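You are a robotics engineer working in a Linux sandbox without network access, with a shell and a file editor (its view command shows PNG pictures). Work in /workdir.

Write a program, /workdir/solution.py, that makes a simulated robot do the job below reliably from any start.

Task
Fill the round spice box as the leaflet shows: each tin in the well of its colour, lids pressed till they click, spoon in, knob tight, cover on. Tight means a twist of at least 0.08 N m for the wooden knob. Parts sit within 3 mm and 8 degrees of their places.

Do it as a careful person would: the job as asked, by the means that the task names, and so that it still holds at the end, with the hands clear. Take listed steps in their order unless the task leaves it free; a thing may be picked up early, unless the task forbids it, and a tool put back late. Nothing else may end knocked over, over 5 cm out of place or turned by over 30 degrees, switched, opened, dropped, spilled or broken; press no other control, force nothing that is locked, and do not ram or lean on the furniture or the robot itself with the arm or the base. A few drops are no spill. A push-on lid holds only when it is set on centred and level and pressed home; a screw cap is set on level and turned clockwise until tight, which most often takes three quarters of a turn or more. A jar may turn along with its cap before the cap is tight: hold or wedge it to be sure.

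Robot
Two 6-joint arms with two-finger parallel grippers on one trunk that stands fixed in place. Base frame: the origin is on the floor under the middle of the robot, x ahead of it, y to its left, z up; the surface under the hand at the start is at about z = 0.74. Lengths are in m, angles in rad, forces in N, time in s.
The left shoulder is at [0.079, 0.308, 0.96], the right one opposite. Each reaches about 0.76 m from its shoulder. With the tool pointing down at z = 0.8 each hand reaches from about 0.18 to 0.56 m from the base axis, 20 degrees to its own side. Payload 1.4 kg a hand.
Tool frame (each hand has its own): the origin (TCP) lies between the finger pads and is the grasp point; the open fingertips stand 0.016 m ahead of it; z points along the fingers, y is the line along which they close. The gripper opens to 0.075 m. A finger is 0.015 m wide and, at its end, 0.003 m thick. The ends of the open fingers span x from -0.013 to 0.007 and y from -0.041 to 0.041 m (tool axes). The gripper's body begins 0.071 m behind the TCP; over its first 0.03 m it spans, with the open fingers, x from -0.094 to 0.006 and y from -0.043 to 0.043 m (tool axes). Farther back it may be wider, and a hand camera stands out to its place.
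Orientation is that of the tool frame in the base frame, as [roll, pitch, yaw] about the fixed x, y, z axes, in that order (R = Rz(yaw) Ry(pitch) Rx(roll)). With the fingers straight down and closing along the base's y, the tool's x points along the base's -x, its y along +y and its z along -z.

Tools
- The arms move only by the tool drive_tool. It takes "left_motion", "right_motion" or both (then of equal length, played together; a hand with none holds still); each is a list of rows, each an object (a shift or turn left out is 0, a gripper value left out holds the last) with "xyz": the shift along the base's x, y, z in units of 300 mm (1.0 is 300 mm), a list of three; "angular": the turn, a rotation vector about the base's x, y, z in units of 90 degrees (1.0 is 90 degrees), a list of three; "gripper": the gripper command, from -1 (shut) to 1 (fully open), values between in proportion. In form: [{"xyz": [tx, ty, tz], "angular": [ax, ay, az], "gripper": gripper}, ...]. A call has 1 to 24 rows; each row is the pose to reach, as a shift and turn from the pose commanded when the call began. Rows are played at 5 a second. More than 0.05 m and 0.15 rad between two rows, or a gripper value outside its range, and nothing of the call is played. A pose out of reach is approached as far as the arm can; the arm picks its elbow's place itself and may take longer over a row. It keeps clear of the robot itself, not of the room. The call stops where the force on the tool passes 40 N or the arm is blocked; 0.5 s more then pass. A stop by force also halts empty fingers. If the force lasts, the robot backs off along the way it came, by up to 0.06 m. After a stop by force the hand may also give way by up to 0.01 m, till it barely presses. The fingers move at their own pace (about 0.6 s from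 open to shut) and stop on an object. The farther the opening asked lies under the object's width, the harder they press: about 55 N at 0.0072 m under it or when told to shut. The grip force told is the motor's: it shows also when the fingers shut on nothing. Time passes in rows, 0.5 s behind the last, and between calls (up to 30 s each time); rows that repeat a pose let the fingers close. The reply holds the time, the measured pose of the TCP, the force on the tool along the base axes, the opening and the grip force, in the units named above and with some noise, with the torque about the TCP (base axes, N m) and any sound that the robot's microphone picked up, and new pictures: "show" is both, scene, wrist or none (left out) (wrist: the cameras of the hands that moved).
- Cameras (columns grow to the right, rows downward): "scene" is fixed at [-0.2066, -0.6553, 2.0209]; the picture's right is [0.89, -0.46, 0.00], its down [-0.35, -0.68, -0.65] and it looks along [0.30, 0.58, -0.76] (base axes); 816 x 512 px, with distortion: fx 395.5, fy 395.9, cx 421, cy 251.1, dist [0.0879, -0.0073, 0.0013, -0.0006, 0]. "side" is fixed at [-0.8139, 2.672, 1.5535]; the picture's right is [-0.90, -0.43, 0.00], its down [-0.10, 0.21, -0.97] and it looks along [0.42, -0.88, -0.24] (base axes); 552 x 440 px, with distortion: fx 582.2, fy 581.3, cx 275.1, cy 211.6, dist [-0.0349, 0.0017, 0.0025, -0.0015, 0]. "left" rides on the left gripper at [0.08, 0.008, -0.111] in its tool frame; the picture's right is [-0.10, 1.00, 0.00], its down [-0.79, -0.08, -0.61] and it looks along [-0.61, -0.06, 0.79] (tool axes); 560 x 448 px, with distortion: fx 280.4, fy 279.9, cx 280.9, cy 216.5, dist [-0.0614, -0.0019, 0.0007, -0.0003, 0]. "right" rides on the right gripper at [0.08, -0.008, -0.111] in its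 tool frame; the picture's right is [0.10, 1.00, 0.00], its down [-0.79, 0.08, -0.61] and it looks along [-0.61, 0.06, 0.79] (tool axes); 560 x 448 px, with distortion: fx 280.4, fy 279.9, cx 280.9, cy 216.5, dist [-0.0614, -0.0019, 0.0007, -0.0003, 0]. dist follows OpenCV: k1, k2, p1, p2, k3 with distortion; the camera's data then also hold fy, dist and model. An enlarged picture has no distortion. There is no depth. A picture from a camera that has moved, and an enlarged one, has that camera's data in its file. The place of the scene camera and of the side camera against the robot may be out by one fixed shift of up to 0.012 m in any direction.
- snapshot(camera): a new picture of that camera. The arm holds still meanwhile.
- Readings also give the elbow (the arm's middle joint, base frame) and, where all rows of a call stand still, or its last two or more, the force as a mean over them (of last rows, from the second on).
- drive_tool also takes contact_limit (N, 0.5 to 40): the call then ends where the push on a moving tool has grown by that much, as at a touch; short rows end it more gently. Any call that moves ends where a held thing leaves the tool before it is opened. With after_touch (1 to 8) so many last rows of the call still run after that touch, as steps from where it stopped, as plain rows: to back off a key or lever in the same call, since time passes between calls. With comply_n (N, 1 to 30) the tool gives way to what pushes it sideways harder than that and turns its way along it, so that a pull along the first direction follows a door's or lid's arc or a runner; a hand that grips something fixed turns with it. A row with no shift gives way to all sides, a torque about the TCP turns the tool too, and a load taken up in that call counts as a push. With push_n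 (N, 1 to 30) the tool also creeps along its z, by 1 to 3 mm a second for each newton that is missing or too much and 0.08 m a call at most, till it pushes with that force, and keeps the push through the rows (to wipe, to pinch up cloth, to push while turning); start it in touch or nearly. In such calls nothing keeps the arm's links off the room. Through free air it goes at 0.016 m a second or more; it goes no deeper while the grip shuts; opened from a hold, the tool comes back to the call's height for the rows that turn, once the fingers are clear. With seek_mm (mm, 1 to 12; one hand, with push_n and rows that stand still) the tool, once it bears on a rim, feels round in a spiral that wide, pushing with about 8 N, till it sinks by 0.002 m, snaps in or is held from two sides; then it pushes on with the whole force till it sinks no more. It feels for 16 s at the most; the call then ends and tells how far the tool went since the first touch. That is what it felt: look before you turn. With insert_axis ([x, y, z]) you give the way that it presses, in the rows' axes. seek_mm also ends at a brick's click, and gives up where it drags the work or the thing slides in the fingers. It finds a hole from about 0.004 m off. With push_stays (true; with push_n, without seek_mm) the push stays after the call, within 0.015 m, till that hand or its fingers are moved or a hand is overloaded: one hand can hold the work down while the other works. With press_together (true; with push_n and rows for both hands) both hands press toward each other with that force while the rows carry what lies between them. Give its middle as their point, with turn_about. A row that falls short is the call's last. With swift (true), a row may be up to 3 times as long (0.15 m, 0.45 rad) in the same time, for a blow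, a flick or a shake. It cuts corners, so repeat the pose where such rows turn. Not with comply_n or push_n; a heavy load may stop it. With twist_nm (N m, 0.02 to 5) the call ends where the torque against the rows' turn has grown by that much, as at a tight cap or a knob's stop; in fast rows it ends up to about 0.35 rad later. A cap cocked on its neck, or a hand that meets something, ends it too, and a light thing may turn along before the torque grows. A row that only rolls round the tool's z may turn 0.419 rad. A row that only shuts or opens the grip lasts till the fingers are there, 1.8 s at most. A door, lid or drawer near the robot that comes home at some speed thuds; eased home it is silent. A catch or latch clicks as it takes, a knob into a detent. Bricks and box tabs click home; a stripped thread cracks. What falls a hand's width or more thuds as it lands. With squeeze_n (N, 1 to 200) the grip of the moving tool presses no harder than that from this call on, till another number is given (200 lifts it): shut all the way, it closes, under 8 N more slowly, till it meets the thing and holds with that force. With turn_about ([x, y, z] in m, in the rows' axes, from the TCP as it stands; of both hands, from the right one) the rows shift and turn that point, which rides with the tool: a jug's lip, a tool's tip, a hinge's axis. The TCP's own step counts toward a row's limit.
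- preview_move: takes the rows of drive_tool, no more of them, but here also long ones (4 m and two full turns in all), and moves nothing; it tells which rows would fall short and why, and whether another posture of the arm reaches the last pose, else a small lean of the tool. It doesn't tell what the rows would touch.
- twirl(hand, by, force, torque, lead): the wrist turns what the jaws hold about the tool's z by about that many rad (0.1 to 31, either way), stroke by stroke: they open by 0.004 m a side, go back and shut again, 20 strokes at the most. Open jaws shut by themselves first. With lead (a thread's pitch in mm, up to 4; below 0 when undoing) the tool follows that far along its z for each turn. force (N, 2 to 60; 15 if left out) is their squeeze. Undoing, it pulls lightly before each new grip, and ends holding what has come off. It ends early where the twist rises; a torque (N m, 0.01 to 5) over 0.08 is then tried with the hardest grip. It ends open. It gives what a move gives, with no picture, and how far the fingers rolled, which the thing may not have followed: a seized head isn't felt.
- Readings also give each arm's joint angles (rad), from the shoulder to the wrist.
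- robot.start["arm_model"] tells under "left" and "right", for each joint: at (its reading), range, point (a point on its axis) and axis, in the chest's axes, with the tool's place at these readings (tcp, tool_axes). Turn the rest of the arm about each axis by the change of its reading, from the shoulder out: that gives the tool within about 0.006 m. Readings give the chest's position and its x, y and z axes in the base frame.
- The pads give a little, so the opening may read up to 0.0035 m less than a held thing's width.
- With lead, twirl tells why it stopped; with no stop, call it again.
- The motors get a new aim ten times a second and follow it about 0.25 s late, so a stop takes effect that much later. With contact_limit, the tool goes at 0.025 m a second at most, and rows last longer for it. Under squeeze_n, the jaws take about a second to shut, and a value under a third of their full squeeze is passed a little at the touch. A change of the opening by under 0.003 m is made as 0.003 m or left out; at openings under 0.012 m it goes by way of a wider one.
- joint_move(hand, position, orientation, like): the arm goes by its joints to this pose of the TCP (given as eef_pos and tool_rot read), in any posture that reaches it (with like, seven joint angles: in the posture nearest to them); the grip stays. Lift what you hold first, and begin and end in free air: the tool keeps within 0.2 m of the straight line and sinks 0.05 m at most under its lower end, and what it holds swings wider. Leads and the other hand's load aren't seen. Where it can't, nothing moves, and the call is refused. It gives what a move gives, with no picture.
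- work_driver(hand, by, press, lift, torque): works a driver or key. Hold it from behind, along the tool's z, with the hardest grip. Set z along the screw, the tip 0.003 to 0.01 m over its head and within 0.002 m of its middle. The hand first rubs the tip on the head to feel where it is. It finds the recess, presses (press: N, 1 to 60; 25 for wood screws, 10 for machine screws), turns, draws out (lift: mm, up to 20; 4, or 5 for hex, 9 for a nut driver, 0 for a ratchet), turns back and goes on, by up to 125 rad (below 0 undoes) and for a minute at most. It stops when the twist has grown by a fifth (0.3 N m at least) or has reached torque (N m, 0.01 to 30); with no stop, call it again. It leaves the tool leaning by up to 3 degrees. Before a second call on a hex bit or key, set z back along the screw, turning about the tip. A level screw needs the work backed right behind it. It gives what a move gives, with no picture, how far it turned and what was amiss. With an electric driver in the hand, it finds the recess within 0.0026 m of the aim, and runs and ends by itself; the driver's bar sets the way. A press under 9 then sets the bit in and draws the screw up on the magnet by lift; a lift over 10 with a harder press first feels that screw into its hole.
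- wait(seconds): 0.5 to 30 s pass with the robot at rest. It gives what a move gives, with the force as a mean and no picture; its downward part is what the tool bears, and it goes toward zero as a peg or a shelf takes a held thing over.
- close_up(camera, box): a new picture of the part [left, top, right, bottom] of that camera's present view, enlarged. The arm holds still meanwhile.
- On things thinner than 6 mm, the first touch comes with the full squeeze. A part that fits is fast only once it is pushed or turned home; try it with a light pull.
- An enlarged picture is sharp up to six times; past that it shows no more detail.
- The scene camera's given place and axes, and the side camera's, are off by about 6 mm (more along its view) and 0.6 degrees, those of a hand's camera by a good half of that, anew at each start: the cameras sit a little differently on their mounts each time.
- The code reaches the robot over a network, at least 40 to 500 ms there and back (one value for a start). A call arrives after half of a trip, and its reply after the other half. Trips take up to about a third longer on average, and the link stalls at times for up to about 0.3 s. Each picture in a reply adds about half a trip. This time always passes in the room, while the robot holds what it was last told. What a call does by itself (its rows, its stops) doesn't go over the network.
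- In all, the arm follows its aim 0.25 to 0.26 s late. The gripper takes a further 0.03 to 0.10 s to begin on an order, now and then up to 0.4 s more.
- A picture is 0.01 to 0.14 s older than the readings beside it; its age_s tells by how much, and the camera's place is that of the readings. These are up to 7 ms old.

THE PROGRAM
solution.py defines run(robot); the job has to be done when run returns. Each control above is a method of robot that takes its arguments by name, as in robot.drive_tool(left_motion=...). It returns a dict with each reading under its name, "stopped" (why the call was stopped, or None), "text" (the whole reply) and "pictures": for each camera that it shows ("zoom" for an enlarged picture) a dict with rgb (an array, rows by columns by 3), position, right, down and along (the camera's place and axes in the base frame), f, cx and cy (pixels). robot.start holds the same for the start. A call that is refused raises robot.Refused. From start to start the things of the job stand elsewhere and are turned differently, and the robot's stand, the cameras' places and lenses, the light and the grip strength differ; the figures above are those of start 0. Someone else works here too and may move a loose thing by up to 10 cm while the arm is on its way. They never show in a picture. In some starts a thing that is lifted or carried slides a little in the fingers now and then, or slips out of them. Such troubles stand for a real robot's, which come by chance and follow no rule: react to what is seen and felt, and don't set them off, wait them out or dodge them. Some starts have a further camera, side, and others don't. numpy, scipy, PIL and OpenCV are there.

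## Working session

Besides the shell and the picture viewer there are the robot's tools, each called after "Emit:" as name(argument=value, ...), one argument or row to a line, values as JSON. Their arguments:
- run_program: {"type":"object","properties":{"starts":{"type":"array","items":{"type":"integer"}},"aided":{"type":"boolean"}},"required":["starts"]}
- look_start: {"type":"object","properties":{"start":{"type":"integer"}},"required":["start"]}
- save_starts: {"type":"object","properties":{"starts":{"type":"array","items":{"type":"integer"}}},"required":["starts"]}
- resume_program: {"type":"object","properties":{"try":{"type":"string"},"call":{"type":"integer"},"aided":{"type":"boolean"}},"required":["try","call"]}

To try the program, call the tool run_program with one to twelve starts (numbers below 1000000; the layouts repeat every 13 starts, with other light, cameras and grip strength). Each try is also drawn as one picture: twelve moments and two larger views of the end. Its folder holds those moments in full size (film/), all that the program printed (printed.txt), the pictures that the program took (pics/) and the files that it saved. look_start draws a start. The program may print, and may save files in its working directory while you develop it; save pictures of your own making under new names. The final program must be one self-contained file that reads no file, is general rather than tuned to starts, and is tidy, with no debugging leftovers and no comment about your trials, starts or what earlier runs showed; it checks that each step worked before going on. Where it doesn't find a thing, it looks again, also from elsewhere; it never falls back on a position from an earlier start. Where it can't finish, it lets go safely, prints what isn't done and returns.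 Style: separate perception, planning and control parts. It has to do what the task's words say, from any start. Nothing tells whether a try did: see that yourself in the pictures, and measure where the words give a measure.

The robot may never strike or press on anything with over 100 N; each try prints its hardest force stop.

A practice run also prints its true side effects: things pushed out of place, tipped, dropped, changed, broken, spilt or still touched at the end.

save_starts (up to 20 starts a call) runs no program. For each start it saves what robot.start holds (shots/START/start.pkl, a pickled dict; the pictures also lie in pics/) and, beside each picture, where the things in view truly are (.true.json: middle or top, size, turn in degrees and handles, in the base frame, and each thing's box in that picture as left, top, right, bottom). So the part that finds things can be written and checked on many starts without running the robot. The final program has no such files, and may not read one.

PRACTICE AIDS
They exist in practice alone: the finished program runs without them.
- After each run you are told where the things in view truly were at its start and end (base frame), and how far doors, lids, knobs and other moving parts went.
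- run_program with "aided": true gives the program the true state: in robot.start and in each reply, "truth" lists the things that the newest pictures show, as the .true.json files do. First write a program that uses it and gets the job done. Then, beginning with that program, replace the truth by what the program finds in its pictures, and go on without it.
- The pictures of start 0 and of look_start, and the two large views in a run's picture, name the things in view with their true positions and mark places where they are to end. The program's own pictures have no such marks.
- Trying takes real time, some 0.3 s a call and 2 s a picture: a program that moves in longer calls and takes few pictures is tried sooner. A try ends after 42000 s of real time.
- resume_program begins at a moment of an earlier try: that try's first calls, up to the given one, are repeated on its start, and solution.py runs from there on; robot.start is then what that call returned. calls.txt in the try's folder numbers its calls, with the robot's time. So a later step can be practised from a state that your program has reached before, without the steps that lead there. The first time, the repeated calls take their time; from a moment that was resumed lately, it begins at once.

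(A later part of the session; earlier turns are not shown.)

```bash
cd /workdir && cat src/45_crew.py
```

```text
class Crew:
    """Both arms, of which one works at a time, and what they have seen."""

    def __init__(self, robot):
        self.arms = {hand: Arm(robot, hand) for hand in ARM_BASE}
        self.scene = Scene()
        self.parked = set()
        self.visits = Counter()     # to each lookout

    def travel(self, arm, goal, speed=0.25):
        """Takes an arm to a pose by a clear way, once the other is out of the way."""
        for other in self.arms.values():
            if other is not arm:
                self.park(other)
        self.parked.discard(arm)
        self.go(arm, goal, speed)

    def go(self, arm, goal, speed):
        load = None if arm.load is None else arm.in_hand.place(arm.load.shape.skin)
        arm.follow(route(arm.hand, arm.pose, goal, self.scene.obstacles(arm.load), arm.width, load),
                   speed)

    def back_off(self, arm):
        """Lifts a hand clear of what it is at, drawing it in if the arm is too short to go straight up."""
        inward = level(heading(ARM_BASE[arm.hand] - arm.pose.p))
        ways = [arm.pose.moved(35 * MM * UP + drawn * inward) for drawn in (0, 0.01, 0.02)]
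        if arm.pose.p[2] < COUNTER + 0.15:
            arm.move(next((pose for pose in ways if joint_room(arm.hand, pose) > -5 * DEG), ways[-1]))

    def holder(self, thing):
        return next((arm for arm in self.arms.values() if arm.load is thing), None)

    def park(self, arm):
        if arm not in self.parked:
            self.go(arm, stance(arm.hand, 45 * DEG, 0.22), 0.25)
            self.parked.add(arm)
            arm.aim = None      # a stop of the other arm would change it

    def tour(self, arms, doubts, count):
        """Yields an arm and its view from one lookout after another, each chosen to settle most doubts."""
        def worth(arm, pose):
            way = np.linalg.norm(pose.p - arm.pose.p) + 0.5 * (arm in self.parked)
            return doubts @ arm.lookouts[pose] / (1 + way + self.visits[pose])

        for _ in range(count if arms else 0):
            obstacles = self.scene.obstacles()
            arm, pose = max(((arm, pose) for arm in arms for pose in arm.lookouts),
                            key=lambda item: worth(*item) * (obstacles.room(item[1], OPEN) > 25 * MM))
            self.visits[pose] += 1
            arm.open(OPEN)
            self.travel(arm, pose)
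            doubts *= 1 - arm.lookouts[pose]
            yield arm, arm.look()

    def calibrate(self):
        """Finds the box, and from it the true joint angles of both arms.  Returns the wells' spices."""
        scene, sightings, views = self.scene, [], []

        def learn(arm, view, fit):
            if fit.match < 0.5 or fit.count < 150:
                return False
            yaw = scene.box.pose.yaw if sightings else 0.0
            pose = max(sixths(fit.pose), key=lambda pose: np.cos(pose.yaw - yaw))
            pose = fit_shape(view, BOX, pose, leeway(2 * MM, DEG)).pose
            sightings.append((arm.hand, arm.motors, arm.finger_mount @ view.pose.inverse() @ pose))
            views.append((arm.view_of(view.picture), pose))
            errors, pose = solve_offsets(sightings, pose)
            for hand, (offsets, camera_turn) in errors.items():
                self.arms[hand].offsets = offsets
                self.arms[hand].mount = camera_turn @ self.arms[hand].finger_mount
            scene.things, scene.leaflet = [Thing(BOX, pose)], Pose(pose.p + (0.14, 0, 0))
            note("calibrate", view, fit, sightings[-1], errors, pose)  #D
            return True

        scene.floor = COUNTER + 0.08
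        for arm in self.arms.values():
            if not any(learn(arm, view, spot_box(view))
                       for _, view in self.tour([arm], nearness((0.4, 0.0)) + 0.02, 10)):
                raise Trouble("the box is not to be seen")
            poses = list(viewpoints(arm.hand, scene.box.pose.p, (0.27, 0.33, 0.4), scene.obstacles(),
                                    asides=(0, -0.3, 0.3)))
            seen = 0
            for pose in spread_out(arm.hand, poses, 6):
                self.travel(arm, pose)
                view = arm.look_at(scene.box.pose.place(BOX.skin), 15 * MM)
                seen += learn(arm, view, fit_shape(view, BOX, scene.box.pose, leeway(9 * MM, 1.5 * DEG)))
            if seen < 4:
                raise Trouble("the views of the box do not agree")
        sixth = true_sixth(views)
        scene.floor, scene.box.pose = COUNTER, sixths(scene.box.pose)[sixth]
        return name_colours(well_colours([(view, sixths(pose)[sixth]) for view, pose in views]))

    def discover(self, arm, view, shapes=tuple(PARTS), area=SEARCHED):
        """Looks closer at whatever in the view seems to be a part that isn't known yet."""
        scene, tried = self.scene, []
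        for shape in shapes:
            large, toppled = shape is COVER, shape is KNOB and not scene.of(KNOB)
            for score, pose in scan(view, shape, rests(shape, toppled), 2 if large else 1, area):
                guess = Thing(shape, pose)
                if (score < (0.33 if large else 0.38 if toppled else 0.42) or scene.explains(guess)
                        or any(apart(guess.middle, point) < 0.012 for point in tried)
                        or not view.shows(guess.middle + [shape.height / 2 * UP], scene.without())[0]):
                    continue
                tried.append(guess.middle)
                close = arm.look_at(pose.place(shape.skin), 15 * MM)
                found = identify(close, guess, scene.without())
                note("discover", close, shape, score, pose, found)  #D
                if found is not None:
                    scene.enter(found)

    def search(self, done):
        """Looks the counter over until done() holds.  Tells whether it does."""
        scene, free = self.scene, [arm for arm in self.arms.values() if arm.load is None]
        for arm, view in () if done() else self.tour(free, scene.doubts, 24):
            note("look", view, arm.hand)  #D
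            if len(scene.views) < 14:
                scene.views.append(arm.view_of(view.picture))
            self.discover(arm, view)
            if done():
                break
        return done()

    def survey(self):
        scene = self.scene
        self.search(lambda: len(scene.views) >= 10 and
                    all(len(scene.of(shape)) >= count for shape, count in PARTS.items()))
        scene.leaflet = spot_leaflet(scene.views, scene.box.pose)
        note("scene", scene.things, scene.leaflet)  #D

    def inspect(self, arm, thing):
        """Measures a thing from close by, first by what it stands in, and sees what is round it."""
        scene, place, base = self.scene, thing.pose.p, thing.seat or thing
        view = arm.look_at(base.pose.place(base.shape.skin), 45 * MM)
        fit = fit_loose(view, base.shape, base.pose, scene.without(base))
        note("inspect", view, base, fit)  #D
        if fit.match < SURE:
            scene.lose(base)
            self.discover(arm, arm.look(), area=place[:2] + [[-0.16], [0.16]])
            raise Trouble(f"the {base} is not where it was")
        scene.move(base, fit.pose)
        if thing is not base:
            fit = fit_shape(view, thing.shape, thing.pose,
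                            leeway(0.6 * MM, np.array([1.5, 1.5, 8]) * DEG), scene.without(thing))
            note("inspect", view, thing, fit)  #D
            thing.pose = fit.pose
        for other in scene.without(thing):
            if other.shape in (TIN, LID) and other.seat is None and apart(other.pose.p, place) < 0.07:
                beside = fit_loose(view, other.shape, other.pose, scene.without(other))
                if beside.match > SURE and beside.count > 60:
                    other.pose = beside.pose
        self.discover(arm, view, (TIN, KNOB, LID), place[:2] + [[-0.08], [0.08]])

    def measure(self, view, base, shift):
        """Measures the box or the cover, with what is fitted to it."""
        scene = self.scene
        for spread in leeway(shift, shift / 0.25), leeway(0.7 * MM, 0.3 * DEG):
            fit = fit_assembly(view, base, scene.fitted(base), base.pose, spread, scene.apart_from(base))
            note("base", view, base, fit, scene.apart_from(base), scene.fitted(base))  #D
            if fit.match < 0.42 or not lies_flat(fit.pose):
                scene.lose(base)
                raise Trouble(f"the {base} is not where it was")
            scene.move(base, fit.pose)

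    def relocate(self, base):
        """Finds the box or the cover again, from well above where it was."""
        scene = self.scene
        for arm in sorted(self.arms.values(), key=lambda arm: arm in self.parked):
            poses = list(viewpoints(arm.hand, base.pose.p, (0.36, 0.42), scene.obstacles(arm.load),
                                    asides=(0,) if arm.load is None else (-0.3, 0.3)))
            for pose in spread_out(arm.hand, poses, 3):
                self.back_off(arm)
                self.travel(arm, pose)
                if arm.load is not None:
                    scene.move(arm.load, arm.pose @ arm.in_hand)
                view = arm.look()
                fit = spot_moved(view, base, scene.fitted(base), scene.without())
                note("base", view, base, fit, scene.without(), scene.fitted(base))  #D
                if fit.match > 0.5:
                    return scene.move(base, fit.pose)
        raise Trouble(f"the {base} is not to be seen")
```

```bash
cd /workdir && cat src/50_job.py
```

```text
PRESSES = (12, 18, 24, 30, 35, 35)  # rising forces with which a lid is pressed until it clicks
TIGHT = 0.14                        # twist beyond that of the loose knob, well over what is asked
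FARTHEST_GRIP = 0.68                # from an arm's base, for a lid
FILLING = (0, 1, 6, 2, 5, 3, 4)     # the order of the wells


class Job:
    """The steps of the job."""

    def __init__(self, robot):
        self.crew = Crew(robot)
        self.scene = self.crew.scene
        self.wells = []     # the spice of each well
        self.troubles = Trouble, robot.Refused
        self.patience = 14  # how many more tries may fail

    # ---- taking and putting down

    def find(self, shape, name=None):
        """A loose part of that kind, at best one that is held; it is searched for if none is known."""
        def known():
            return [part for part in self.scene.loose(shape) if name in (None, part.name)
                    and (shape is not TIN or self.scene.count(TIN) == PARTS[TIN])]

        if not self.crew.search(known):
            raise Trouble(f"no {name or shape.name} is to be seen")
        part = min(known(), key=lambda part: (self.crew.holder(part) is None, part.tries // 2,
                                              apart(part.pose.p, self.scene.box.pose.p)))
        part.tries += 1
        return part

    def fetch(self, thing, seat):
        """Takes a part with a grip that suits its seat.  Returns the arm that holds it."""
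        for _ in range(6):
            if arm := self.crew.holder(thing):
                return arm
            grip, spot = plan_grip(self.scene, thing, seat)
            note("plan", thing, grip.hand, grip.tilt / DEG, spot)  #D
            arm = self.crew.arms[grip.hand]
            try:
                self.reach(arm, thing, grip.in_hand(thing.shape))
                self.close_on(arm, thing)
            except Trouble:
                self.scene.misses.append((grip, thing.pose.p))
                raise
            self.scene.take_up(thing)
            arm.move(arm.pose.raised(28 * MM))
            if spot is not None:
                self.set_down(arm, spot)
        raise Trouble(f"no grip on the {thing} suits its seat")

    def draw_nearer(self, lid):
        """Drags a lid within reach of a grip."""
        arm = min(self.crew.arms.values(), key=lambda arm: apart(ARM_BASE[arm.hand], lid.pose.p))
        if apart(ARM_BASE[arm.hand], lid.pose.p) > FARTHEST_GRIP:
            poses, planned = plan_drag(self.scene, arm.hand, lid), lid.pose.p
            arm.grip(0)
            self.crew.travel(arm, poses[0].raised(30 * MM))
            self.crew.inspect(arm, lid)
            first, last = (pose.moved(lid.pose.p - planned) for pose in poses)
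            arm.move(first.raised(8 * MM))
            arm.move(first.raised(-3 * MM), 0.03, free=False)
            arm.follow([line(arm.pose, last.raised(-3 * MM))], 0.04, False, 2)
            lid.pose = lid.pose.moved(last.p - first.p)
            arm.move(arm.pose.raised(30 * MM), free=False)

    def tool_for(self, arm, thing, pose, in_hand, fitting=False, near=None):
        obstacles = self.scene.obstacles(thing)
        obstacles.floor = min(obstacles.floor, thing.shape.lowest(pose))
        tool = best_tool(arm.hand, thing.shape, pose, in_hand, obstacles, fitting, near)[1]
        if tool is None:
            raise Trouble(f"no room for the {arm.hand} hand with the {thing}")
        return tool

    def reach(self, arm, thing, in_hand):
        """Brings the open fingers round a part."""
        hold = HOLDS[thing.shape]
        arm.open(hold.width + REACHING)
        grasp = self.tool_for(arm, thing, thing.pose, in_hand)
        for _ in range(3):
            planned = grasp
            self.crew.travel(arm, grasp.raised(max(64 * MM - hold.height, 32 * MM)))
            self.crew.inspect(arm, thing)
            grasp = self.tool_for(arm, thing, thing.pose, in_hand, near=planned)
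            if np.linalg.norm(turn_of(grasp.R @ planned.R.T)) < 20 * DEG:
                break
        above = grasp.raised(24 * MM)
        arm.follow([line(arm.pose, above), line(above, grasp)], 0.06)
        arm.settle(grasp, PINCH, (2.5 * MM, 3 * DEG, 10 * DEG))

    def close_on(self, arm, thing, effort=1.0):
        hold = HOLDS[thing.shape]
        arm.grip(0, effort * hold.squeeze)
        note("gripped", arm.hand, arm.width, arm.pose, thing)  #D
        if arm.is_empty or abs(arm.width - hold.width + 1.5 * MM) > 3.5 * MM:
            arm.grip(hold.width + REACHING)
            raise Trouble(f"the fingers did not close on the {thing}")
        in_hand = arm.pose.inverse() @ thing.pose
        if thing.shape.has_yaw:     # the pads have turned it flat
            across = in_hand.R[:, 1]
            in_hand = in_hand.moved(0, turn_between(across, (0, np.sign(across[1]), 0)))
        in_hand.p[1] -= in_hand.place(hold.height * UP)[1]
        arm.load, arm.in_hand = thing, in_hand

    def release(self, arm, play):
        thing = arm.load
        arm.bear()
        self.scene.move(thing, arm.pose @ arm.in_hand)
        arm.load = None
        arm.grip(HOLDS[thing.shape].width + play)

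    def set_down(self, arm, spot):
        thing = arm.load
        tool = self.tool_for(arm, thing, spot, arm.in_hand)
        self.crew.travel(arm, tool.raised(18 * MM))
        arm.move(tool.raised(-11 * MM), 0.03, free=False)
        self.release(arm, REACHING)
        if spot.lean > 0:
            thing.pose = thing.shape.settled(thing.pose)
        arm.move(arm.pose.raised(28 * MM))

    # ---- fitting

    def sight(self, arm, base, seat, shift):
        """Measures the held part and what takes it.  Returns the seat's pose."""
        thing, scene = arm.load, self.scene
        guess = arm.pose @ arm.in_hand
        skins = [pose.place(thing.shape.skin) for pose in (guess, base.pose @ seat)]
        view = arm.look_at(np.vstack(skins), 30 * MM)
        scene.move(thing, guess)
        held = fit_held(view, thing, scene.without(thing))
        note("held", view, thing, held)  #D
        if held.match < 0.42:
            raise Trouble(f"the {thing} is not seen in the hand")
        scene.move(thing, held.pose)
        arm.in_hand = arm.pose.inverse() @ held.pose
        self.crew.measure(view, base, shift)
        return base.pose @ seat

    def line_up(self, arm, base, seat):
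        """Brings the held part just over its seat, and into the seat's mouth.  Returns the tool pose
        that takes it home."""
        thing, hold = arm.load, HOLDS[arm.load.shape]
        for _ in range(3):
            tool = self.tool_for(arm, thing, base.pose @ seat, arm.in_hand, fitting=True)
            self.crew.travel(arm, tool.raised(hold.hover), 0.2)
            planned = arm.in_hand
            pose = self.sight(arm, base, seat, 4 * MM)
            if np.linalg.norm(arm.in_hand.p - planned.p) < 4 * MM and arm.in_hand.axis @ planned.axis > 0.995:
                break

        def tool_over(height):
            held = arm.pose @ arm.in_hand
            R = pose.R if thing.shape.has_yaw else turn(turn_between(held.axis, pose.axis)) @ held.R
            return Pose(pose.place(height * UP), R) @ arm.in_hand.inverse()

        for step in range(14):
            foot = arm.pose.place(arm.in_hand.p)
            gap = pose.local(foot)[2] - hold.depth
            tolerance = np.array([0.85 * MM, hold.lean, 6 * DEG]) * (1 + 0.1 * step)
            if not MM < gap < 12 * MM or apart(foot, pose.p) > 8 * MM:
                swing = jacobian(arm.hand, arm.joints, foot)[:3, 1]
                arm.move(tool_over(hold.depth).moved(5 * MM * swing / swing[2]), 0.04)
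            elif arm.correct(tool_over(hold.depth), arm.in_hand.p, tolerance, dipping=True):
                arm.heard = ""
                arm.dip(gap + min(hold.depth, 7 * MM))
                note("dipped", pose.local(arm.pose.place(arm.in_hand.p)) / MM)  #D
                return tool_over(0)
            pose = self.sight(arm, base, seat, 1.5 * MM)
        raise Trouble(f"the {thing} could not be lined up")

    def lower_in(self, arm, base, seat):
        """Lowers the held part to the bottom of its seat.  If it meets the rim instead, that shows how far
        from the camera it truly is, and it is lined up anew."""
        depth = HOLDS[arm.load.shape].depth
        for _ in range(4):
            home = self.line_up(arm, base, seat)
            arm.move(home.raised(-3 * MM), 0.04, free=False)
            if arm.pose.p[2] < home.p[2] + depth / 2:
                return
            arm.bear(1.5, arm.in_hand.p)
            pose = self.sight(arm, base, seat, 1.5 * MM)
            gap = np.clip(pose.local(arm.pose.place(arm.in_hand.p))[2] - depth + 0.5 * MM, -6 * MM, 6 * MM)
            ray = arm.in_hand.p - arm.mount.p
            note("rim", gap / MM, pose.local(arm.pose.place(arm.in_hand.p)) / MM)  #D
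            arm.in_hand = arm.in_hand.moved(-gap * ray / (arm.pose.R @ ray)[2])
            arm.move(arm.pose.raised(depth))
        raise Trouble(f"the {arm.load} does not go in")

    def leave_in(self, arm, base, seat):
        """Lets go of a part that was put in, and checks it against its seat."""
        thing, scene = arm.load, self.scene
        self.release(arm, RELEASING)
        arm.move(arm.pose.raised(28 * MM))
        scene.move(thing, base.pose @ seat)
        view = arm.look_at(thing.pose.place(thing.shape.skin), 40 * MM)
        self.crew.measure(view, base, 2.5 * MM)
        scene.move(thing, base.pose @ seat)
        fit = fit_seated(view, thing, HOLDS[thing.shape].depth, scene.without(thing))
        note("seated", view, thing, fit)  #D
        if not sits(fit, thing.pose):
            scene.move(thing, fit.pose)
            if fit.match < SURE:
                scene.lose(thing)
            raise Trouble(f"the {thing} does not sit in its place")
        thing.seat = base

    def press(self, arm, forces):
        """Presses the held part down, ever harder until it clicks.  Tells whether it did."""
        for force in forces:
            if "snap" not in arm.heard:
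                arm.bear(force, arm.in_hand.p)
                note("pressed", force, arm.heard, arm.readings[f"{arm.hand}_contact_force"])  #D
        return "snap" in arm.heard

    def screw(self, arm, cover, angle, force, parts):
        """Turns the held knob clockwise, bearing down so that the cover stays.  Yields the twist
        after each part of the stroke."""
        stroke = spin(arm.hand, arm.pose, arm.pose.place(arm.in_hand.p), -angle,
                      self.scene.obstacles(cover))
        ends = np.linspace(0, len(stroke) - 1, parts + 1).round().astype(int)
        for first, last in zip(ends, ends[1:]):
            if last > first:
                arm.follow([stroke[first:last + 1]], 0.14, False, force)
                note("screw", force, arm.twist)  #D
                yield arm.twist

    def wind_back(self, arm, knob, cover, grip):
        """Lets go of the knob, turns the open hand back round it, and measures how high it stands."""
        scene = self.scene
        self.release(arm, 20 * MM)
        tool = Pose(knob.pose.p, turn((arm.pose.yaw + np.pi) * UP)) @ grip.in_hand(KNOB).inverse()
        arm.follow([[arm.pose, *spin(arm.hand, tool, knob.pose.p, 4.5, scene.obstacles(cover))]], 0.14)
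        view = arm.look()
        fit = fit_loose(view, KNOB, knob.pose, [], 3 * MM)
        under = fit_nearest(view, cover, [(cover.pose, leeway(k * MM, DEG)) for k in (1.5, 4, 8)], [knob])
        offset = (under.pose @ KNOB_SEAT).local(fit.pose.p)
        note("knob", view, fit, under, offset / MM)  #D
        if under.match < 0.5:
            scene.lose(cover)
            raise Trouble("the cover is not where it was")
        cover.pose, knob.pose = under.pose, fit.pose
        if fit.match < 0.5 or np.hypot(*offset[:2]) > 7 * MM:
            knob.seat, knob.lost = None, fit.match < 0.5
            raise Trouble("the knob is not on its stud")
        return offset[2]

    # ---- the steps

    def look_round(self):
        self.wells = self.crew.calibrate()
        self.crew.survey()

    def put_tin(self, well):
        box, seat = self.scene.box, WELL_SEATS[well]
        arm = self.fetch(self.find(TIN, self.wells[well]), box.pose @ seat)
        self.lower_in(arm, box, seat)
        self.leave_in(arm, box, seat)

    def put_lid(self, well):
        box, seat = self.scene.box, WELL_SEATS[well] @ LID_SEAT
        lid = self.find(LID)
        self.draw_nearer(lid)
        arm = self.fetch(lid, box.pose @ seat)
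        self.line_up(arm, box, seat)
        if not self.press(arm, PRESSES):
            raise Trouble("the lid did not click")
        self.leave_in(arm, box, seat)

    def put_spoon(self):
        scene, box = self.scene, self.scene.box
        if not scene.count(SPOON):
            holder = self.find(HOLDER)
            scene.things.append(Thing(SPOON, Pose(holder.pose.p, SPOON_SEAT.R), seat=holder))
        if not self.crew.search(lambda: scene.of(SPOON)):
            raise Trouble("the spoon is not to be seen")
        arm = self.fetch(scene.of(SPOON)[0], box.pose @ SPOON_SEAT)
        self.lower_in(arm, box, SPOON_SEAT)
        self.leave_in(arm, box, SPOON_SEAT)

    def put_knob(self):
        scene, cover = self.scene, self.find(COVER)
        if scene.fitted(cover):
            knob, = scene.fitted(cover)
            grip, _ = plan_grip(scene, knob, knob.pose)
            arm = self.crew.arms[grip.hand]
            self.reach(arm, knob, grip.in_hand(KNOB))
            self.close_on(arm, knob)
        else:
            knob = self.find(KNOB)
            arm = self.fetch(knob, cover.pose @ KNOB_SEAT)
            self.line_up(arm, cover, KNOB_SEAT)
            knob.seat, grip = cover, Grip(arm.hand, np.pi - arm.pose.lean)
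        loose, strained, effort, height = [[0.1], [0.1], [0.1]], 0, 1.0, 0.0
        for _ in range(30):
            twists = []
            for twist, usual in zip(self.screw(arm, cover, 4.5, 7 * effort, 3), loose):
                twists.append(twist)
                strained = strained + 1 if twist > np.median(usual) + TIGHT else 0
                if strained >= 2:
                    break
            before, height = height, self.wind_back(arm, knob, cover, grip)
            if min(before, height) > 8.5 * MM:
                knob.seat = None
                raise Trouble("the knob does not catch on its stud")
            if strained >= 2 and height < MM:
                return arm.move(arm.pose.raised(28 * MM))
            if height > 0.5 * MM:
                strained = 0
                for twist, usual in zip(twists, loose):
                    usual.append(twist)
            elif height < -0.2 * MM:
                effort = min(effort + 0.2, 1.8)
            self.close_on(arm, knob, effort)
        raise Trouble("the knob does not get tight")

    def put_cover(self):
        box, cover = self.scene.box, self.find(COVER)
        arm = self.fetch(cover, box.pose @ COVER_SEAT)
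        arm.move(self.line_up(arm, box, COVER_SEAT).raised(-2 * MM), 0.03, free=False)
        self.press(arm, (8, 16))
        next(self.screw(arm, cover, 8 * DEG, 5, 1), None)
        self.leave_in(arm, box, COVER_SEAT)

    # ---- the whole

    def recover(self, keep):
        """Brings the working hand clear after a trouble.  It keeps its load, or else puts it down."""
        scene = self.scene
        for arm in self.crew.arms.values():
            if arm in self.crew.parked and arm.load is None:
                continue
            arm.bear()
            if arm.load is not None and arm.is_empty:
                scene.move(arm.load, arm.pose @ arm.in_hand)
                scene.lose(arm.load)
                arm.load = None
            elif arm.load is not None and arm.load.seat is not None:
                self.release(arm, REACHING)
            self.crew.back_off(arm)
            if arm.load is not None and not keep:
                self.set_down(arm, resting_place(scene, arm.hand, arm.load, arm.in_hand))

    def attempt(self, step):
        """Does a step, with further tries if need be.  Tells whether it is done."""
        for keep in (True, False, True, False)[:self.patience]:
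            try:
                for base in self.scene.things:
                    if base.lost and base.shape in (BOX, COVER):
                        self.crew.relocate(base)
                step()
                checkpoint(self)  #D
                return True
            except self.troubles as trouble:
                print(f"Trouble: {trouble}.")
                self.patience -= 1
                note("trouble", str(trouble))  #D
            try:
                self.recover(keep)
            except self.troubles as trouble:
                print(f"Trouble while recovering: {trouble}.")
                note("trouble", str(trouble))  #D
        return False

    def stages(self):
        """The steps by name, in stages; within a stage their order is free."""
        return [{"finding the parts": self.look_round},
                {f"the tin of well {well + 1}": partial(self.put_tin, well) for well in FILLING},
                {f"the lid of well {well + 1}": partial(self.put_lid, well) for well in FILLING},
                {"the spoon": self.put_spoon}, {"the knob": self.put_knob}, {"the cover": self.put_cover}]

    def work(self, stages):
        """Does the stages in their order.  Returns the names of the steps that are not done."""
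        for k, stage in enumerate(stages):
            for _ in range(2):
                stage = {name: step for name, step in stage.items() if not self.attempt(step)}
            if stage:
                return [name for rest in (stage, *stages[k + 1:]) for name in rest]
        return []

    def clear_hands(self):
        for _ in range(3):
            try:
                self.recover(keep=False)
                for arm in self.crew.arms.values():
                    self.crew.park(arm)
                return
            except self.troubles as trouble:
                print(f"Trouble while clearing the hands: {trouble}.")


def run(robot):
    job = Job(robot)
    undone = job.work(job.stages())
    job.clear_hands()
    print(f"Not done: {', '.join(undone)}." if undone else "The spice box is filled and covered.")
```

```bash
cd /workdir && cat src/20_fit.py
```

```text
# ======================================================================================
# Perception
# ======================================================================================

class View:
    """A picture, with the pose of its camera (x right, y down, z along)."""

    def __init__(self, picture, pose, tool=None, width=OPEN):
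        self.picture, self.pose, self.tool, self.width = picture, pose, tool, width
        self.rgb = picture["rgb"]
        self.focal = np.array([picture["f"], picture.get("fy", picture["f"])])
        self.centre = np.array([picture["cx"], picture["cy"]])
        self.lens = np.array(picture.get("dist", np.zeros(5)), float)
        self.size = np.array(self.rgb.shape[1::-1])
        self.blurred = {}

    def pixels(self, points):
        seen = self.pose.local(points).astype(np.asarray(points).dtype)
        depth = np.maximum(seen[..., 2], 1e-3)
        x, y = seen[..., 0] / depth, seen[..., 1] / depth
        if self.lens.any():
            k1, k2, p1, p2, _ = self.lens.tolist()
            r2 = np.minimum(x * x + y * y, 2.5)
            gain = 1 + r2 * (k1 + k2 * r2) + 2 * p1 * y + 2 * p2 * x
            x, y = x * gain + p2 * r2, y * gain + p1 * r2
        (fx, fy), (cx, cy) = self.focal.tolist(), self.centre.tolist()
        return np.stack([x * fx + cx, y * fy + cy], -1)

    def inside(self, points, border=4):
        pixels = self.pixels(points)
        return np.all((pixels > border) & (pixels < self.size - 1 - border), -1)

    def scale(self, point):
        """Pixels per metre at that point."""
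        return self.focal[0] / max(self.pose.local(point)[2], 0.03)

    def shows(self, points, others=()):
        """Which points are in the picture, and hidden neither by the robot nor by others."""
        shown = self.inside(points)
        if others and shown.any():
            tubes = np.vstack([thing.tubes(thing.shape.solids) for thing in others])
            shown[shown] = ~behind_tubes(points[shown], self.pose.p, tubes, 0.0)
        if self.tool is not None and shown.any():
            shown[shown] = ~behind_hulls(self.tool.local(points[shown]), self.tool.local(self.pose.p),
                                         gripper_hulls(round(self.width, 3)))
            shown &= ~behind_hulls(points, self.pose.p, [STAND], -10 * MM)
        return shown

    def rays(self, pixels):
        optics = np.array([[self.focal[0], 0, self.centre[0]], [0, self.focal[1], self.centre[1]],
                           [0, 0, 1]])
        flat = cv2.undistortPoints(np.reshape(pixels, (-1, 1, 2)).astype(float), optics, self.lens)
        return np.c_[flat[:, 0], np.ones(len(flat))] @ self.pose.R.T

    @cached_property
    def gripper_mask(self):
        """The pixels that show the gripper."""
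        columns, rows = self.size // 4
        pixels = np.stack(np.meshgrid(np.arange(columns), np.arange(rows)), -1) * 4 + 1.5
        eye = self.tool.local(self.pose.p)
        hidden = behind_hulls(eye + self.rays(pixels) @ self.tool.R, eye,
                              gripper_hulls(round(self.width, 3)), 1.2 * MM)
        return cv2.resize(hidden.reshape(rows, columns).astype(np.uint8), tuple(self.size)) > 0

    def colours(self, points):
        return sample(cv2.GaussianBlur(self.rgb, (0, 0), 1.0), self.pixels(points)[None])[0] + 1.0

    @cached_property
    def warmth(self):
        """How far from white each pixel is; not a number on the gripper."""
        smooth = cv2.GaussianBlur(self.rgb.astype(np.float32), (0, 0), 1.0)
        return np.where(self.gripper_mask, np.nan, 1 - smooth.min(2) / (smooth.max(2) + 20))

    def probe(self, image, points):
        """An image's values at rows of points; not a number outside the picture."""
        pixels = self.pixels(points).astype(np.float32)
        return cv2.remap(image, pixels, None, cv2.INTER_NEAREST, borderValue=np.nan)

    @cached_property
    def tone(self):
        """The picture on a scale where the grain is about even."""
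        return cv2.GaussianBlur(16 * np.sqrt(self.rgb.astype(np.float32) + 4), (0, 0), 0.8)

    @cached_property
    def slopes(self):
        smooth = cv2.GaussianBlur(self.tone, (0, 0), 0.6)
        gx, gy = (cv2.Sobel(smooth, -1, *order, scale=1 / 8) for order in ((1, 0), (0, 1)))
        return (gx * gx - gy * gy).sum(2), 2 * (gx * gy).sum(2)

    @cached_property
    def grain(self):
        """The slope of tone that a plain surface shows."""
        return max(0.3, float(np.sqrt(np.percentile(np.hypot(*self.slopes), 40))))

    def edge_map(self, blur):
        """Edges of even strength, as harmonics of their direction, blurred by so many pixels."""
        if not self.blurred:
            power = np.hypot(*self.slopes) + 1e-9
            weight = power / (cv2.dilate(power, np.ones((5, 5))) + (2.5 * self.grain) ** 2)
            if self.tool is not None:
                weight *= ~self.gripper_mask
            self.blurred[0] = weight[..., None] * harmonics(*(s / power for s in self.slopes))
        if blur not in self.blurred:
            self.blurred[blur] = cv2.GaussianBlur(self.blurred[0], (0, 0), blur) * math.hypot(1, blur)
        return self.blurred[blur]


def harmonics(cos2, sin2):
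    return np.stack([cos2, sin2, 0.8 * (cos2 * cos2 - sin2 * sin2), 1.6 * cos2 * sin2], -1)


def sample(image, pixels):
    return cv2.remap(image, np.asarray(pixels, np.float32), None, cv2.INTER_LINEAR)


def behind_tubes(points, eye, tubes, slack):
    """Which points are hidden from the eye by upright tubes, these made thinner by slack."""
    ray = (eye - points)[:, None]
    start = points[:, None, :2] - tubes[:, :2]
    rise = np.where(np.abs(ray[..., 2]) < 1e-9, 1e-9, ray[..., 2])
    ends = [(z - points[:, 2:]) / rise for z in (tubes[:, 4] + slack, tubes[:, 5] - slack)]
    run = (ray[..., :2] ** 2).sum(-1) + 1e-12
    nearest = -(start * ray[..., :2]).sum(-1) / run
    miss = (start ** 2).sum(-1) - nearest ** 2 * run
    outer = np.sqrt(np.maximum((tubes[:, 3] - slack) ** 2 - miss, 0) / run)
    inner = np.sqrt(np.maximum((tubes[:, 2] + slack) ** 2 * (tubes[:, 2] > 0) - miss, 0) / run)
    enter = np.maximum(np.maximum(np.minimum(*ends), nearest - outer), 0)
    leave = np.minimum(np.minimum(np.maximum(*ends), nearest + outer), 1)
    return ((enter < leave) & ((enter < nearest - inner) | (leave > nearest + inner))).any(1)


def behind_hulls(points, eye, hulls, margin=0.7 * MM):
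    """Which points are hidden from the eye by convex bodies, these grown by the margin."""
    hidden = np.zeros(len(points), bool)
    for planes in hulls:
        rate = (eye - points) @ planes[:, :3].T + 1e-12
        crossing = (margin - planes[:, 3] - points @ planes[:, :3].T) / rate
        hidden |= (np.where(rate < 0, crossing, 0).max(1).clip(0)
                   < np.where(rate > 0, crossing, 1).min(1))
    return hidden


def outline(view, shape, pose, others=(), pitch=6):
    """The edges of a shape that the view shows: points so many pixels apart, and directions."""
    eye = pose.local(view.pose.p)
    points, along = shape.edges(eye, pitch / view.scale(pose.p))
    keep = ~behind_tubes(points, eye, shape.solids, 0.35 * MM)
    points, along = pose.place(points[keep]), along[keep] @ pose.R.T
    keep = view.shows(points, others)
    return points[keep], along[keep]


def edge_normals(view, points, along):
    step = view.pixels(points + 1e-4 * along) - view.pixels(points)
    step /= np.linalg.norm(step, axis=1, keepdims=True) + 1e-12
    return np.c_[step[:, 1], -step[:, 0]]


def support(view, placings, normals, blur, all_round=False):
    """How well each placing (a set of points) of an outline lies on the picture's edges.  If all round,
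    edges along the outline's main direction are not enough."""
    wanted = harmonics(normals[:, 0] ** 2 - normals[:, 1] ** 2, 2 * normals[:, 0] * normals[:, 1])
    found = sample(view.edge_map(blur), view.pixels(placings.astype(np.float32)))
    weights = [wanted / len(wanted)]
    if all_round:
        across = wanted[:, :2] @ wanted[:, :2].mean(0) < 0
        weights.append(1.6 * wanted * across[:, None] / max(across.sum(), 1))
    return (found.reshape(len(found), -1) @ np.float32(weights).reshape(len(weights), -1).T).min(1)


def nearest_edges(view, points, normals, span):
    """How far along its normal each point is from an edge (pixels), and how clear that edge is."""
    steps = np.arange(-span - 1.5, span + 1.6, 0.5)
    across = view.pixels(points)[:, None] + steps[:, None] * normals[:, None]
    beside = np.c_[-normals[:, 1], normals[:, 0]][:, None]
    profile = sum(sample(view.tone, across + k * beside) for k in (-3, -1.5, 0, 1.5, 3)) / 5
    slope = np.linalg.norm(profile[:, 3:-1] - profile[:, 1:-3], axis=2)
    before, here, after = slope[:, :-2], slope[:, 1:-1], slope[:, 2:]
    place = steps[3:-3] + 0.25 * (before - after) / np.minimum(before - 2 * here + after, -1e-6)
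    clear = ((here >= before) & (here > after)) * here ** 2 / (here ** 2 + (2 * view.grain) ** 2)
    best = np.arange(len(points)), np.argmax(clear / (1 + (steps[3:-3] / span) ** 2), 1)
    return np.clip(place[best], -span, span), clear[best]


def leeway(shift, rotation=0.0, axes=np.eye(3)):
    """How far a pose may be off (one standard deviation) along and about the given axes."""
    spread = np.zeros((6, 6))
    spread[:3, :3], spread[3:, 3:] = axes * shift, axes * rotation
    return spread


@dataclass
class Fit:
    pose: Pose
    match: float = 0.0      # share of the outline that lies on edges
    count: int = 0          # points of the outline that are in view


def fit_outline(view, edges_at, guess, spread, pivot):
    """The pose near the guess whose outline, edges_at(pose), best fits the picture."""
    random = np.random.default_rng(0)

    def posed(u):
        step = spread @ u
        return Pose(pivot + step[:3] + turn(step[3:]) @ (guess.p - pivot), turn(step[3:]) @ guess.R)

    def linear(u):
        """The outline at u, its normals, and how its points move with u in space and in pixels."""
        points, along = edges_at(posed(u))
        if len(points) < 12:
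            raise Unseen
        normals = edge_normals(view, points, along)
        lever = points - pivot - spread[:3] @ u
        moves = spread[:3].T[:, None] + np.cross(spread[3:].T[:, None], lever)
        rates = ((view.pixels(points + 0.01 * moves) - view.pixels(points)) * normals).sum(-1).T
        return points, normals, moves, 100 * rates

    def search(blurs):
        """A cloud of unlike poses, narrowed down on ever sharper edge maps."""
        best, cloud = np.zeros(6), None
        for blur in blurs:
            points, normals, moves, rates = linear(best)
            strength, modes = np.linalg.eigh(rates.T @ rates / len(rates))
            if cloud is None and math.sqrt(strength[-1]) < blur / 2 and blur > 1:
                continue
            some = random.permutation(len(points))[:200]
            stride = modes / np.sqrt(strength / (0.8 * blur) ** 2 + 3)
            for grain in (0.8 * blur, 0.5 * blur):
                if cloud is None:
                    trial = 1.4 * random.normal(size=(2500, 6))
                else:
                    trial = np.vstack([cloud, np.repeat(cloud, 14, 0)
                                       + random.normal(size=(14 * len(cloud), 6)) @ stride.T])
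                placings = points[some] + np.tensordot(trial - best, moves[:, some], 1)
                score = support(view, placings, normals[some], blur) - 0.004 * (trial ** 2).sum(1)
                trial = trial[np.argsort(-score)[:1000]]
                cells = np.round(trial @ modes * np.sqrt(np.abs(strength)) / grain)
                cloud = trial[np.sort(np.unique(cells, axis=0, return_index=True)[1])[:50]]
            best = cloud[0]
        return best

    def refine(u):
        for span in (3, 2, 1.5):
            points, normals, _, rates = linear(u)
            offset, clear = nearest_edges(view, points, normals, span)
            step = np.zeros(6)
            for width in (span, 0.6 * span, 0.9):
                weight = clear / (1 + ((offset - rates @ step) / width) ** 2) ** 2
                normal = rates.T @ (rates * weight[:, None]) + np.eye(6)
                step = np.linalg.solve(normal, rates.T @ (weight * offset) - u)
            u = u + step
        return Fit(posed(u), np.mean(clear * (np.abs(offset - rates @ step) < 1.0)), len(points))

    fits = [Fit(guess)]
    for blurs in (8, 4, 2, 1), (2, 1), ():
        with suppress(Unseen):
            fits.append(refine(search(blurs)))
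    return max(fits, key=lambda fit: fit.match * fit.count ** 0.3)


class Unseen(Exception):
    """Too little of an outline is in view."""


def without_spin(spread, axis):
    return np.vstack([spread[:3], spread[3:] - np.outer(axis, axis @ spread[3:])])


def fit_shape(view, shape, guess, spread, others=()):
    if not shape.has_yaw:
        spread = without_spin(spread, guess.axis)
    return fit_outline(view, lambda pose: outline(view, shape, pose, others), guess, spread,
                       guess.place(shape.height / 2 * UP))


def fit_assembly(view, base, parts, guess, spread, others=()):
    """Fits a base as one body with the parts that are fitted to it."""
    members = [Thing(thing.shape, guess @ base.pose.inverse() @ thing.pose) for thing in (base, *parts)]
    pieces = [outline(view, thing.shape, thing.pose, [*others, *(set(members) - {thing})])
              for thing in members]
    points, along = (np.vstack(piece) for piece in zip(*pieces))
    points, along = guess.local(points), along @ guess.R
    if not base.shape.has_yaw:
        spread = without_spin(spread, guess.axis)
    return fit_outline(view, lambda pose: (pose.place(points), along @ pose.R.T), guess, spread,
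                       guess.place(base.shape.height * UP))


def fit_fingers(view, width):
    """Where the open fingers are, in a view whose own frame is the tool's."""
    points, along = [], []
    for a, b in zip(FINGER_OUTLINE, FINGER_OUTLINE[1:]):
        length = np.linalg.norm(b - a)
        shares = np.linspace(0.15, 0.85, 4 + int(length / (1.5 * MM)))[:, None]
        for mirror in ((1, 1, 1), (1, -1, 1)):
            points.append((a + shares * (b - a) + (0, width / 2, 0)) * mirror)
            along.append(np.tile((b - a) / length * mirror, (len(shares), 1)))
    points, along = np.vstack(points), np.vstack(along)
    return fit_outline(view, lambda pose: (pose.place(points), along), Pose(),
                       leeway(3.5 * MM, 0.15 * DEG), np.zeros(3))
```

```bash
cd /workdir && cat src/22_find.py
```

```text
SEARCHED = np.array([[0.12, -0.8], [0.92, 0.8]])   # corners of the part of the counter in reach
SURE = 0.62                                         # the match from which a fit is believed
SPICES = {"turmeric": (150, 100, 22), "chili": (130, 42, 28), "salt": (150, 128, 108),
          "mint": (48, 68, 33), "cumin": (145, 66, 20), "mustard": (48, 39, 30),
          "coriander": (48, 64, 88)}


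def grid(low, high, pitch, z=0.0):
    x, y = np.meshgrid(*(np.arange(a + pitch / 2, b, pitch) for a, b in zip(low, high)))
    return np.c_[x.ravel(), y.ravel(), np.full(x.size, z)]


PLACES = np.array([place for place in grid(*SEARCHED, 0.03, COUNTER) if place[0] > 0.18
                   and min(apart(place, base) for base in ARM_BASE.values()) < 0.75])


def clarity(view):
    """How surely the view shows a part at each of the places."""
    part = np.array([0.027 * level(k * np.pi / 3) + k % 2 * 0.04 * UP for k in range(6)])
    shown = view.shows((PLACES[:, None] + part).reshape(-1, 3)).reshape(len(PLACES), -1).all(1)
    return shown * np.interp(np.linalg.norm(PLACES - view.pose.p, axis=1), (0.4, 0.7), (0.75, 0))


def rests(shape, toppled):
    """The poses in which a part may rest at the origin of the counter."""
    return [pose for lean in (shape.leans if toppled else (0,))
            for pose in shape.restings((COUNTER + 3 * MM) * UP, lean)]


def scan(view, shape, poses, blur=1, area=SEARCHED):
    """Where the view may show that shape in one of the poses, shifted over an area of the counter.
    Gives (score, pose), best first."""
    tile = 0.08
    places, scores, kinds = [], [], []
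    for centre, rest in product(grid(*area, tile), poses):
        pose = rest.moved(centre)
        scale = view.scale(pose.p)
        if not 400 < scale < 2500 or not view.inside(pose.p, -0.7 * tile * scale):
            continue
        eye = pose.local(view.pose.p)
        points, along = shape.edges(eye, max(3 / scale, shape.radius / 6))
        keep = ~behind_tubes(points, eye, shape.solids, 0.35 * MM)
        points, along = pose.place(points[keep]), along[keep] @ pose.R.T
        shifts = grid((-tile / 2,) * 2, (tile / 2,) * 2, min(4 * MM * blur, 1.7 * blur / scale))
        places.append(centre + shifts)
        scores.append(support(view, points + shifts[:, None], edge_normals(view, points, along), blur,
                              all_round=True))
        kinds += [rest] * len(shifts)
    found = []
    if places:
        places, scores = np.vstack(places), np.concatenate(scores)
        while len(found) < 14 and scores.max() > 0:
            best = scores.argmax()
            found.append((scores[best], kinds[best].moved(places[best])))
            scores[apart(places.T, places[best]) < max(shape.radius, 0.02)] = 0
    return found


def fit_loose(view, shape, pose, others, shift=6 * MM):
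    """Fits a part that rests near the pose.  A lid or a toppled part may lie askew."""
    askew = shape is LID or pose.lean > TOPPLED
    fit = fit_shape(view, shape, pose, leeway(shift, (7 if askew else 1) * DEG), others)
    return fit_shape(view, shape, fit.pose, leeway(1.5 * MM, 1.5 * DEG), others)


def fit_nearest(view, thing, searches, others):
    """Fits a part by ever wider searches, each a guess and its leeway, until a fit is good.  A later
    one has to be clearly better, for it is easily drawn to the bolder edges of something else."""
    best = Fit(thing.pose)
    for guess, spread in searches:
        if best.match < 0.7:
            fit = fit_shape(view, thing.shape, guess, spread, others)
            fit = fit_shape(view, thing.shape, fit.pose, spread / 3, others)
            best = fit if fit.match > 1.15 * best.match else best
    return best


def fit_held(view, thing, others):
    """Fits a part between the fingers, where it may have slid or swung."""
    spread = leeway(np.array([2, 1, 2]) * MM, np.array([1, 4, 1]) * DEG, view.tool.R)
    return fit_nearest(view, thing, [(thing.pose, k * spread) for k in (0.3, 1, 2.5)], others)


def fit_seated(view, thing, depth, others):
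    """Fits a part in its seat of that depth, or stuck on its way in."""
    searches = [(thing.pose.raised(share * depth), leeway(size * MM, 1.5 * size * DEG))
                for share, size in ((0, 0.7), (0, 2), (0.5, 4), (1, 4))]
    return fit_nearest(view, thing, searches, others)


def sits(fit, seat):
    return (fit.match > 0.53 and np.linalg.norm(fit.pose.p - seat.p) < 2.8 * MM
            and fit.pose.axis @ seat.axis > np.cos(5 * DEG))


def believable(view, shape, fit, others):
    """Whether a fit shows most of a part, with edges all round, in a pose in which it can rest."""
    if fit.count <= max(40, 0.6 * len(outline(View(view.picture, view.pose), shape, fit.pose)[0])):
        return False
    points, along = outline(view, shape, fit.pose, others)
    return (np.abs(shape.leans - fit.pose.lean).min() < (TOPPLED if shape is LID else 15 * DEG)
            and support(view, points[None], edge_normals(view, points, along), 1, all_round=True) > 0.5)


def identify(view, guess, others):
    """The part that the view shows where one is guessed: that one, or another of about its size."""
    guesses, ray = [guess], guess.middle - view.pose.p
    for shape, lean in (TIN, 0), (HOLDER, 0), (KNOB, 0), (KNOB, np.pi), (LID, 0):
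        middle = view.pose.p + ray * (COUNTER + 3 * MM + shape.height / 2 - view.pose.p[2]) / ray[2]
        if guess.shape is not COVER and (shape is not guess.shape or abs(guess.pose.lean - lean) > DEG):
            guesses.append(Thing(shape, shape.resting(middle - shape.height / 2 * UP, lean)))
    best_match, best = SURE, None
    for thing in guesses:
        fit = fit_loose(view, thing.shape, thing.pose, others)
        if fit.match > best_match and believable(view, thing.shape, fit, others):
            best_match, best = fit.match, Thing(thing.shape, fit.pose)
    if best is not None and best.shape is TIN:
        best.colour = tin_colour(view, best, others)
    return best if best is None or best.shape is not TIN or best.colour is not None else None


def tin_colour(view, tin, others):
    """The colour of a tin's wall near the rim, above its label."""
    wall = tin.pose.place([radius * MM * level(angle) + z * MM * UP for radius in (23, 25.2)
                           for z in (35, 37, 39) for angle in np.linspace(0, 2 * np.pi, 40)])
    wall = wall[view.shows(wall, [tin, *others])]
    return np.median(view.colours(wall), 0) if len(wall) > 30 else None


def well_colours(views):
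    """The colour of each well's floor, from views given with the box's pose in them."""
    floor = grid((-0.021, -0.021), (0.021, 0.021), 3 * MM, 0.8 * MM)
    floor = floor[np.hypot(*floor[:, :2].T) < 0.021]
    samples = [[np.full(3, 128.0)] for _ in WELL_SEATS]
    for view, pose in views:
        for found, seat in zip(samples, WELL_SEATS):
            points = (pose @ seat).place(floor)
            found.extend(view.colours(points)[view.shows(points, [Thing(BOX, pose)])])
    return [np.median(found, 0) for found in samples]


def colour_gaps(colours, others):
    """Squared differences between colours, mostly by hue."""
    def traits(rgb):
        total = np.sum(rgb, 1, keepdims=True)
        return np.c_[np.diff(rgb, axis=1) / total, 0.08 * np.log(total)]

    return ((traits(np.array(colours))[:, None] - traits(np.array(others))) ** 2).sum(2)


def name_colours(colours):
    """A different spice for each colour."""
    return [list(SPICES)[k] for k in
            linear_sum_assignment(colour_gaps(colours, list(SPICES.values())))[1]]


def roughness(views, places):
    """How strong the edges are that the views show round each place; infinite if none shows it."""
    disc = np.array([radius * level(angle) for radius in (0.012, 0.024, 0.036)
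                     for angle in np.linspace(0, 2 * np.pi, 12, endpoint=False)])
    spread = np.array([np.ptp(view.probe(view.warmth, places[:, None] + disc), axis=1)
                       for view in views])
    return np.ma.median(np.ma.masked_invalid(spread), 0).filled(np.inf)


def spot_box(view):
    """The fit of the box, up to sixths of a turn."""
    guesses = [found for yaw in (0, 15, 30, 45)
               for found in scan(view, BOX, [Pose(COUNTER * UP, turn(yaw * DEG * UP))], 3)[:2]]
    guesses.sort(key=lambda found: -found[0])
    return max((fit_shape(view, BOX, pose, leeway(10 * MM, 3.5 * DEG)) for _, pose in guesses[:4]),
               key=lambda fit: fit.match * fit.count, default=Fit(Pose()))


def sixths(pose):
    """The poses of the box that differ only in where the spoon's hole is."""
    return [pose @ Pose(R=turn(k * 60 * DEG * UP)) for k in range(6)]


def true_sixth(views):
    """Which of the sixths has the spoon's dark hole, from views given with the box's pose in them."""
    light = []
    for view, pose in views:
        holes = np.array([turned.place(np.r_[SPOON_HOLE, 29] * MM) for turned in sixths(pose)])
        light.append(np.where(view.shows(holes), view.colours(holes).sum(1), np.inf))
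    return np.median(light, 0).argmin()


def spot_moved(view, base, parts, others):
    """The best fit of a box or cover, with its parts, within a hand's width of where it was."""
    area = base.pose.p[:2] + [[-0.12], [0.12]]
    yaws = (0, -9, 9, -18, 18, -27, 27) if base.shape.has_yaw else (0,)
    fits = [fit_assembly(view, base, parts, pose.moved(0, yaw * DEG * UP), leeway(6 * MM, 3 * DEG), others)
            for _, pose in scan(view, base.shape, [Pose(base.pose.p * UP, base.pose.R)], 3, area)[:2]
            for yaw in yaws]
    return max((fit for fit in fits if fit.count > 150 and lies_flat(fit.pose)),
               key=lambda fit: fit.match, default=Fit(base.pose))


def lies_flat(pose):
    return pose.lean < 5 * DEG and abs(pose.p[2] - COUNTER - 4 * MM) < 16 * MM


def spot_leaflet(views, box):
    """The pose of the leaflet behind the box: an outline with white paper inside it."""
    sides = list(zip(SHEET, np.roll(SHEET, -1, 0)))
    border = np.vstack([np.linspace(a, b, 18)[1:-1] for a, b in sides])
    outward = np.repeat([(a + b) / 2 - SHEET.mean(0) for a, b in sides], 16, 0)
    outward /= np.linalg.norm(outward, axis=1, keepdims=True)
    best = Pose(box.p + (0.22, 0, 0))
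    for span, pitch in (0.15, 12 * MM), (12 * MM, 3 * MM):
        places, found = grid(best.p[:2] - span, best.p[:2] + span, pitch, COUNTER), []
        for yaw in best.yaw + 3 * np.arange(-span, span, pitch):
            outer, inner = (places[:, None] + (border + way * (3 * MM + pitch / 2) * outward) @ turn(yaw * UP).T
                            for way in (1, -1))
            steps = [view.probe(view.warmth, outer) - view.probe(view.warmth, inner) for view in views]
            score = np.nansum(np.clip(steps, -0.15, 0.15), (0, 2))
            found.append((score.max(), Pose(places[score.argmax()], turn(yaw * UP))))
        best = max(found, key=lambda item: item[0])[1]
    return best


def solve_offsets(sightings, box):
    """The offsets of each arm's joints and the turn of its camera that make all sightings agree.

    A sighting is (hand, joint readings, pose of the box in the tool frame).  Also gives the box."""
    spread = np.r_[np.tile([0.5, 0.4, 0.4, 2.2, 2.2, 2.2, 0.4, 0.4, 0.4], 2) * DEG, 0.05, 0.05, 1.0]

    def unpack(u):
        x = u * spread
        errors = {hand: (part[:6], Pose(PINCH - turn(part[6:]) @ PINCH, turn(part[6:])))
                  for hand, part in zip(ARM_BASE, (x[:9], x[9:18]))}
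        return errors, Pose((*(box.p[:2] + x[18:20]), COUNTER), turn((box.yaw + x[20]) * UP))

    def misfit(u):
        errors, pose = unpack(u)
        parts = [u]
        for hand, joints, seen in sightings:
            found = forward(hand, joints + errors[hand][0]) @ errors[hand][1] @ seen
            parts += [(found.p - pose.p) / MM, turn_of(found.R @ pose.R.T) / (0.3 * DEG)]
        return np.concatenate(parts)

    return unpack(least_squares(misfit, np.zeros(21), loss="soft_l1", f_scale=2.5).x)
```

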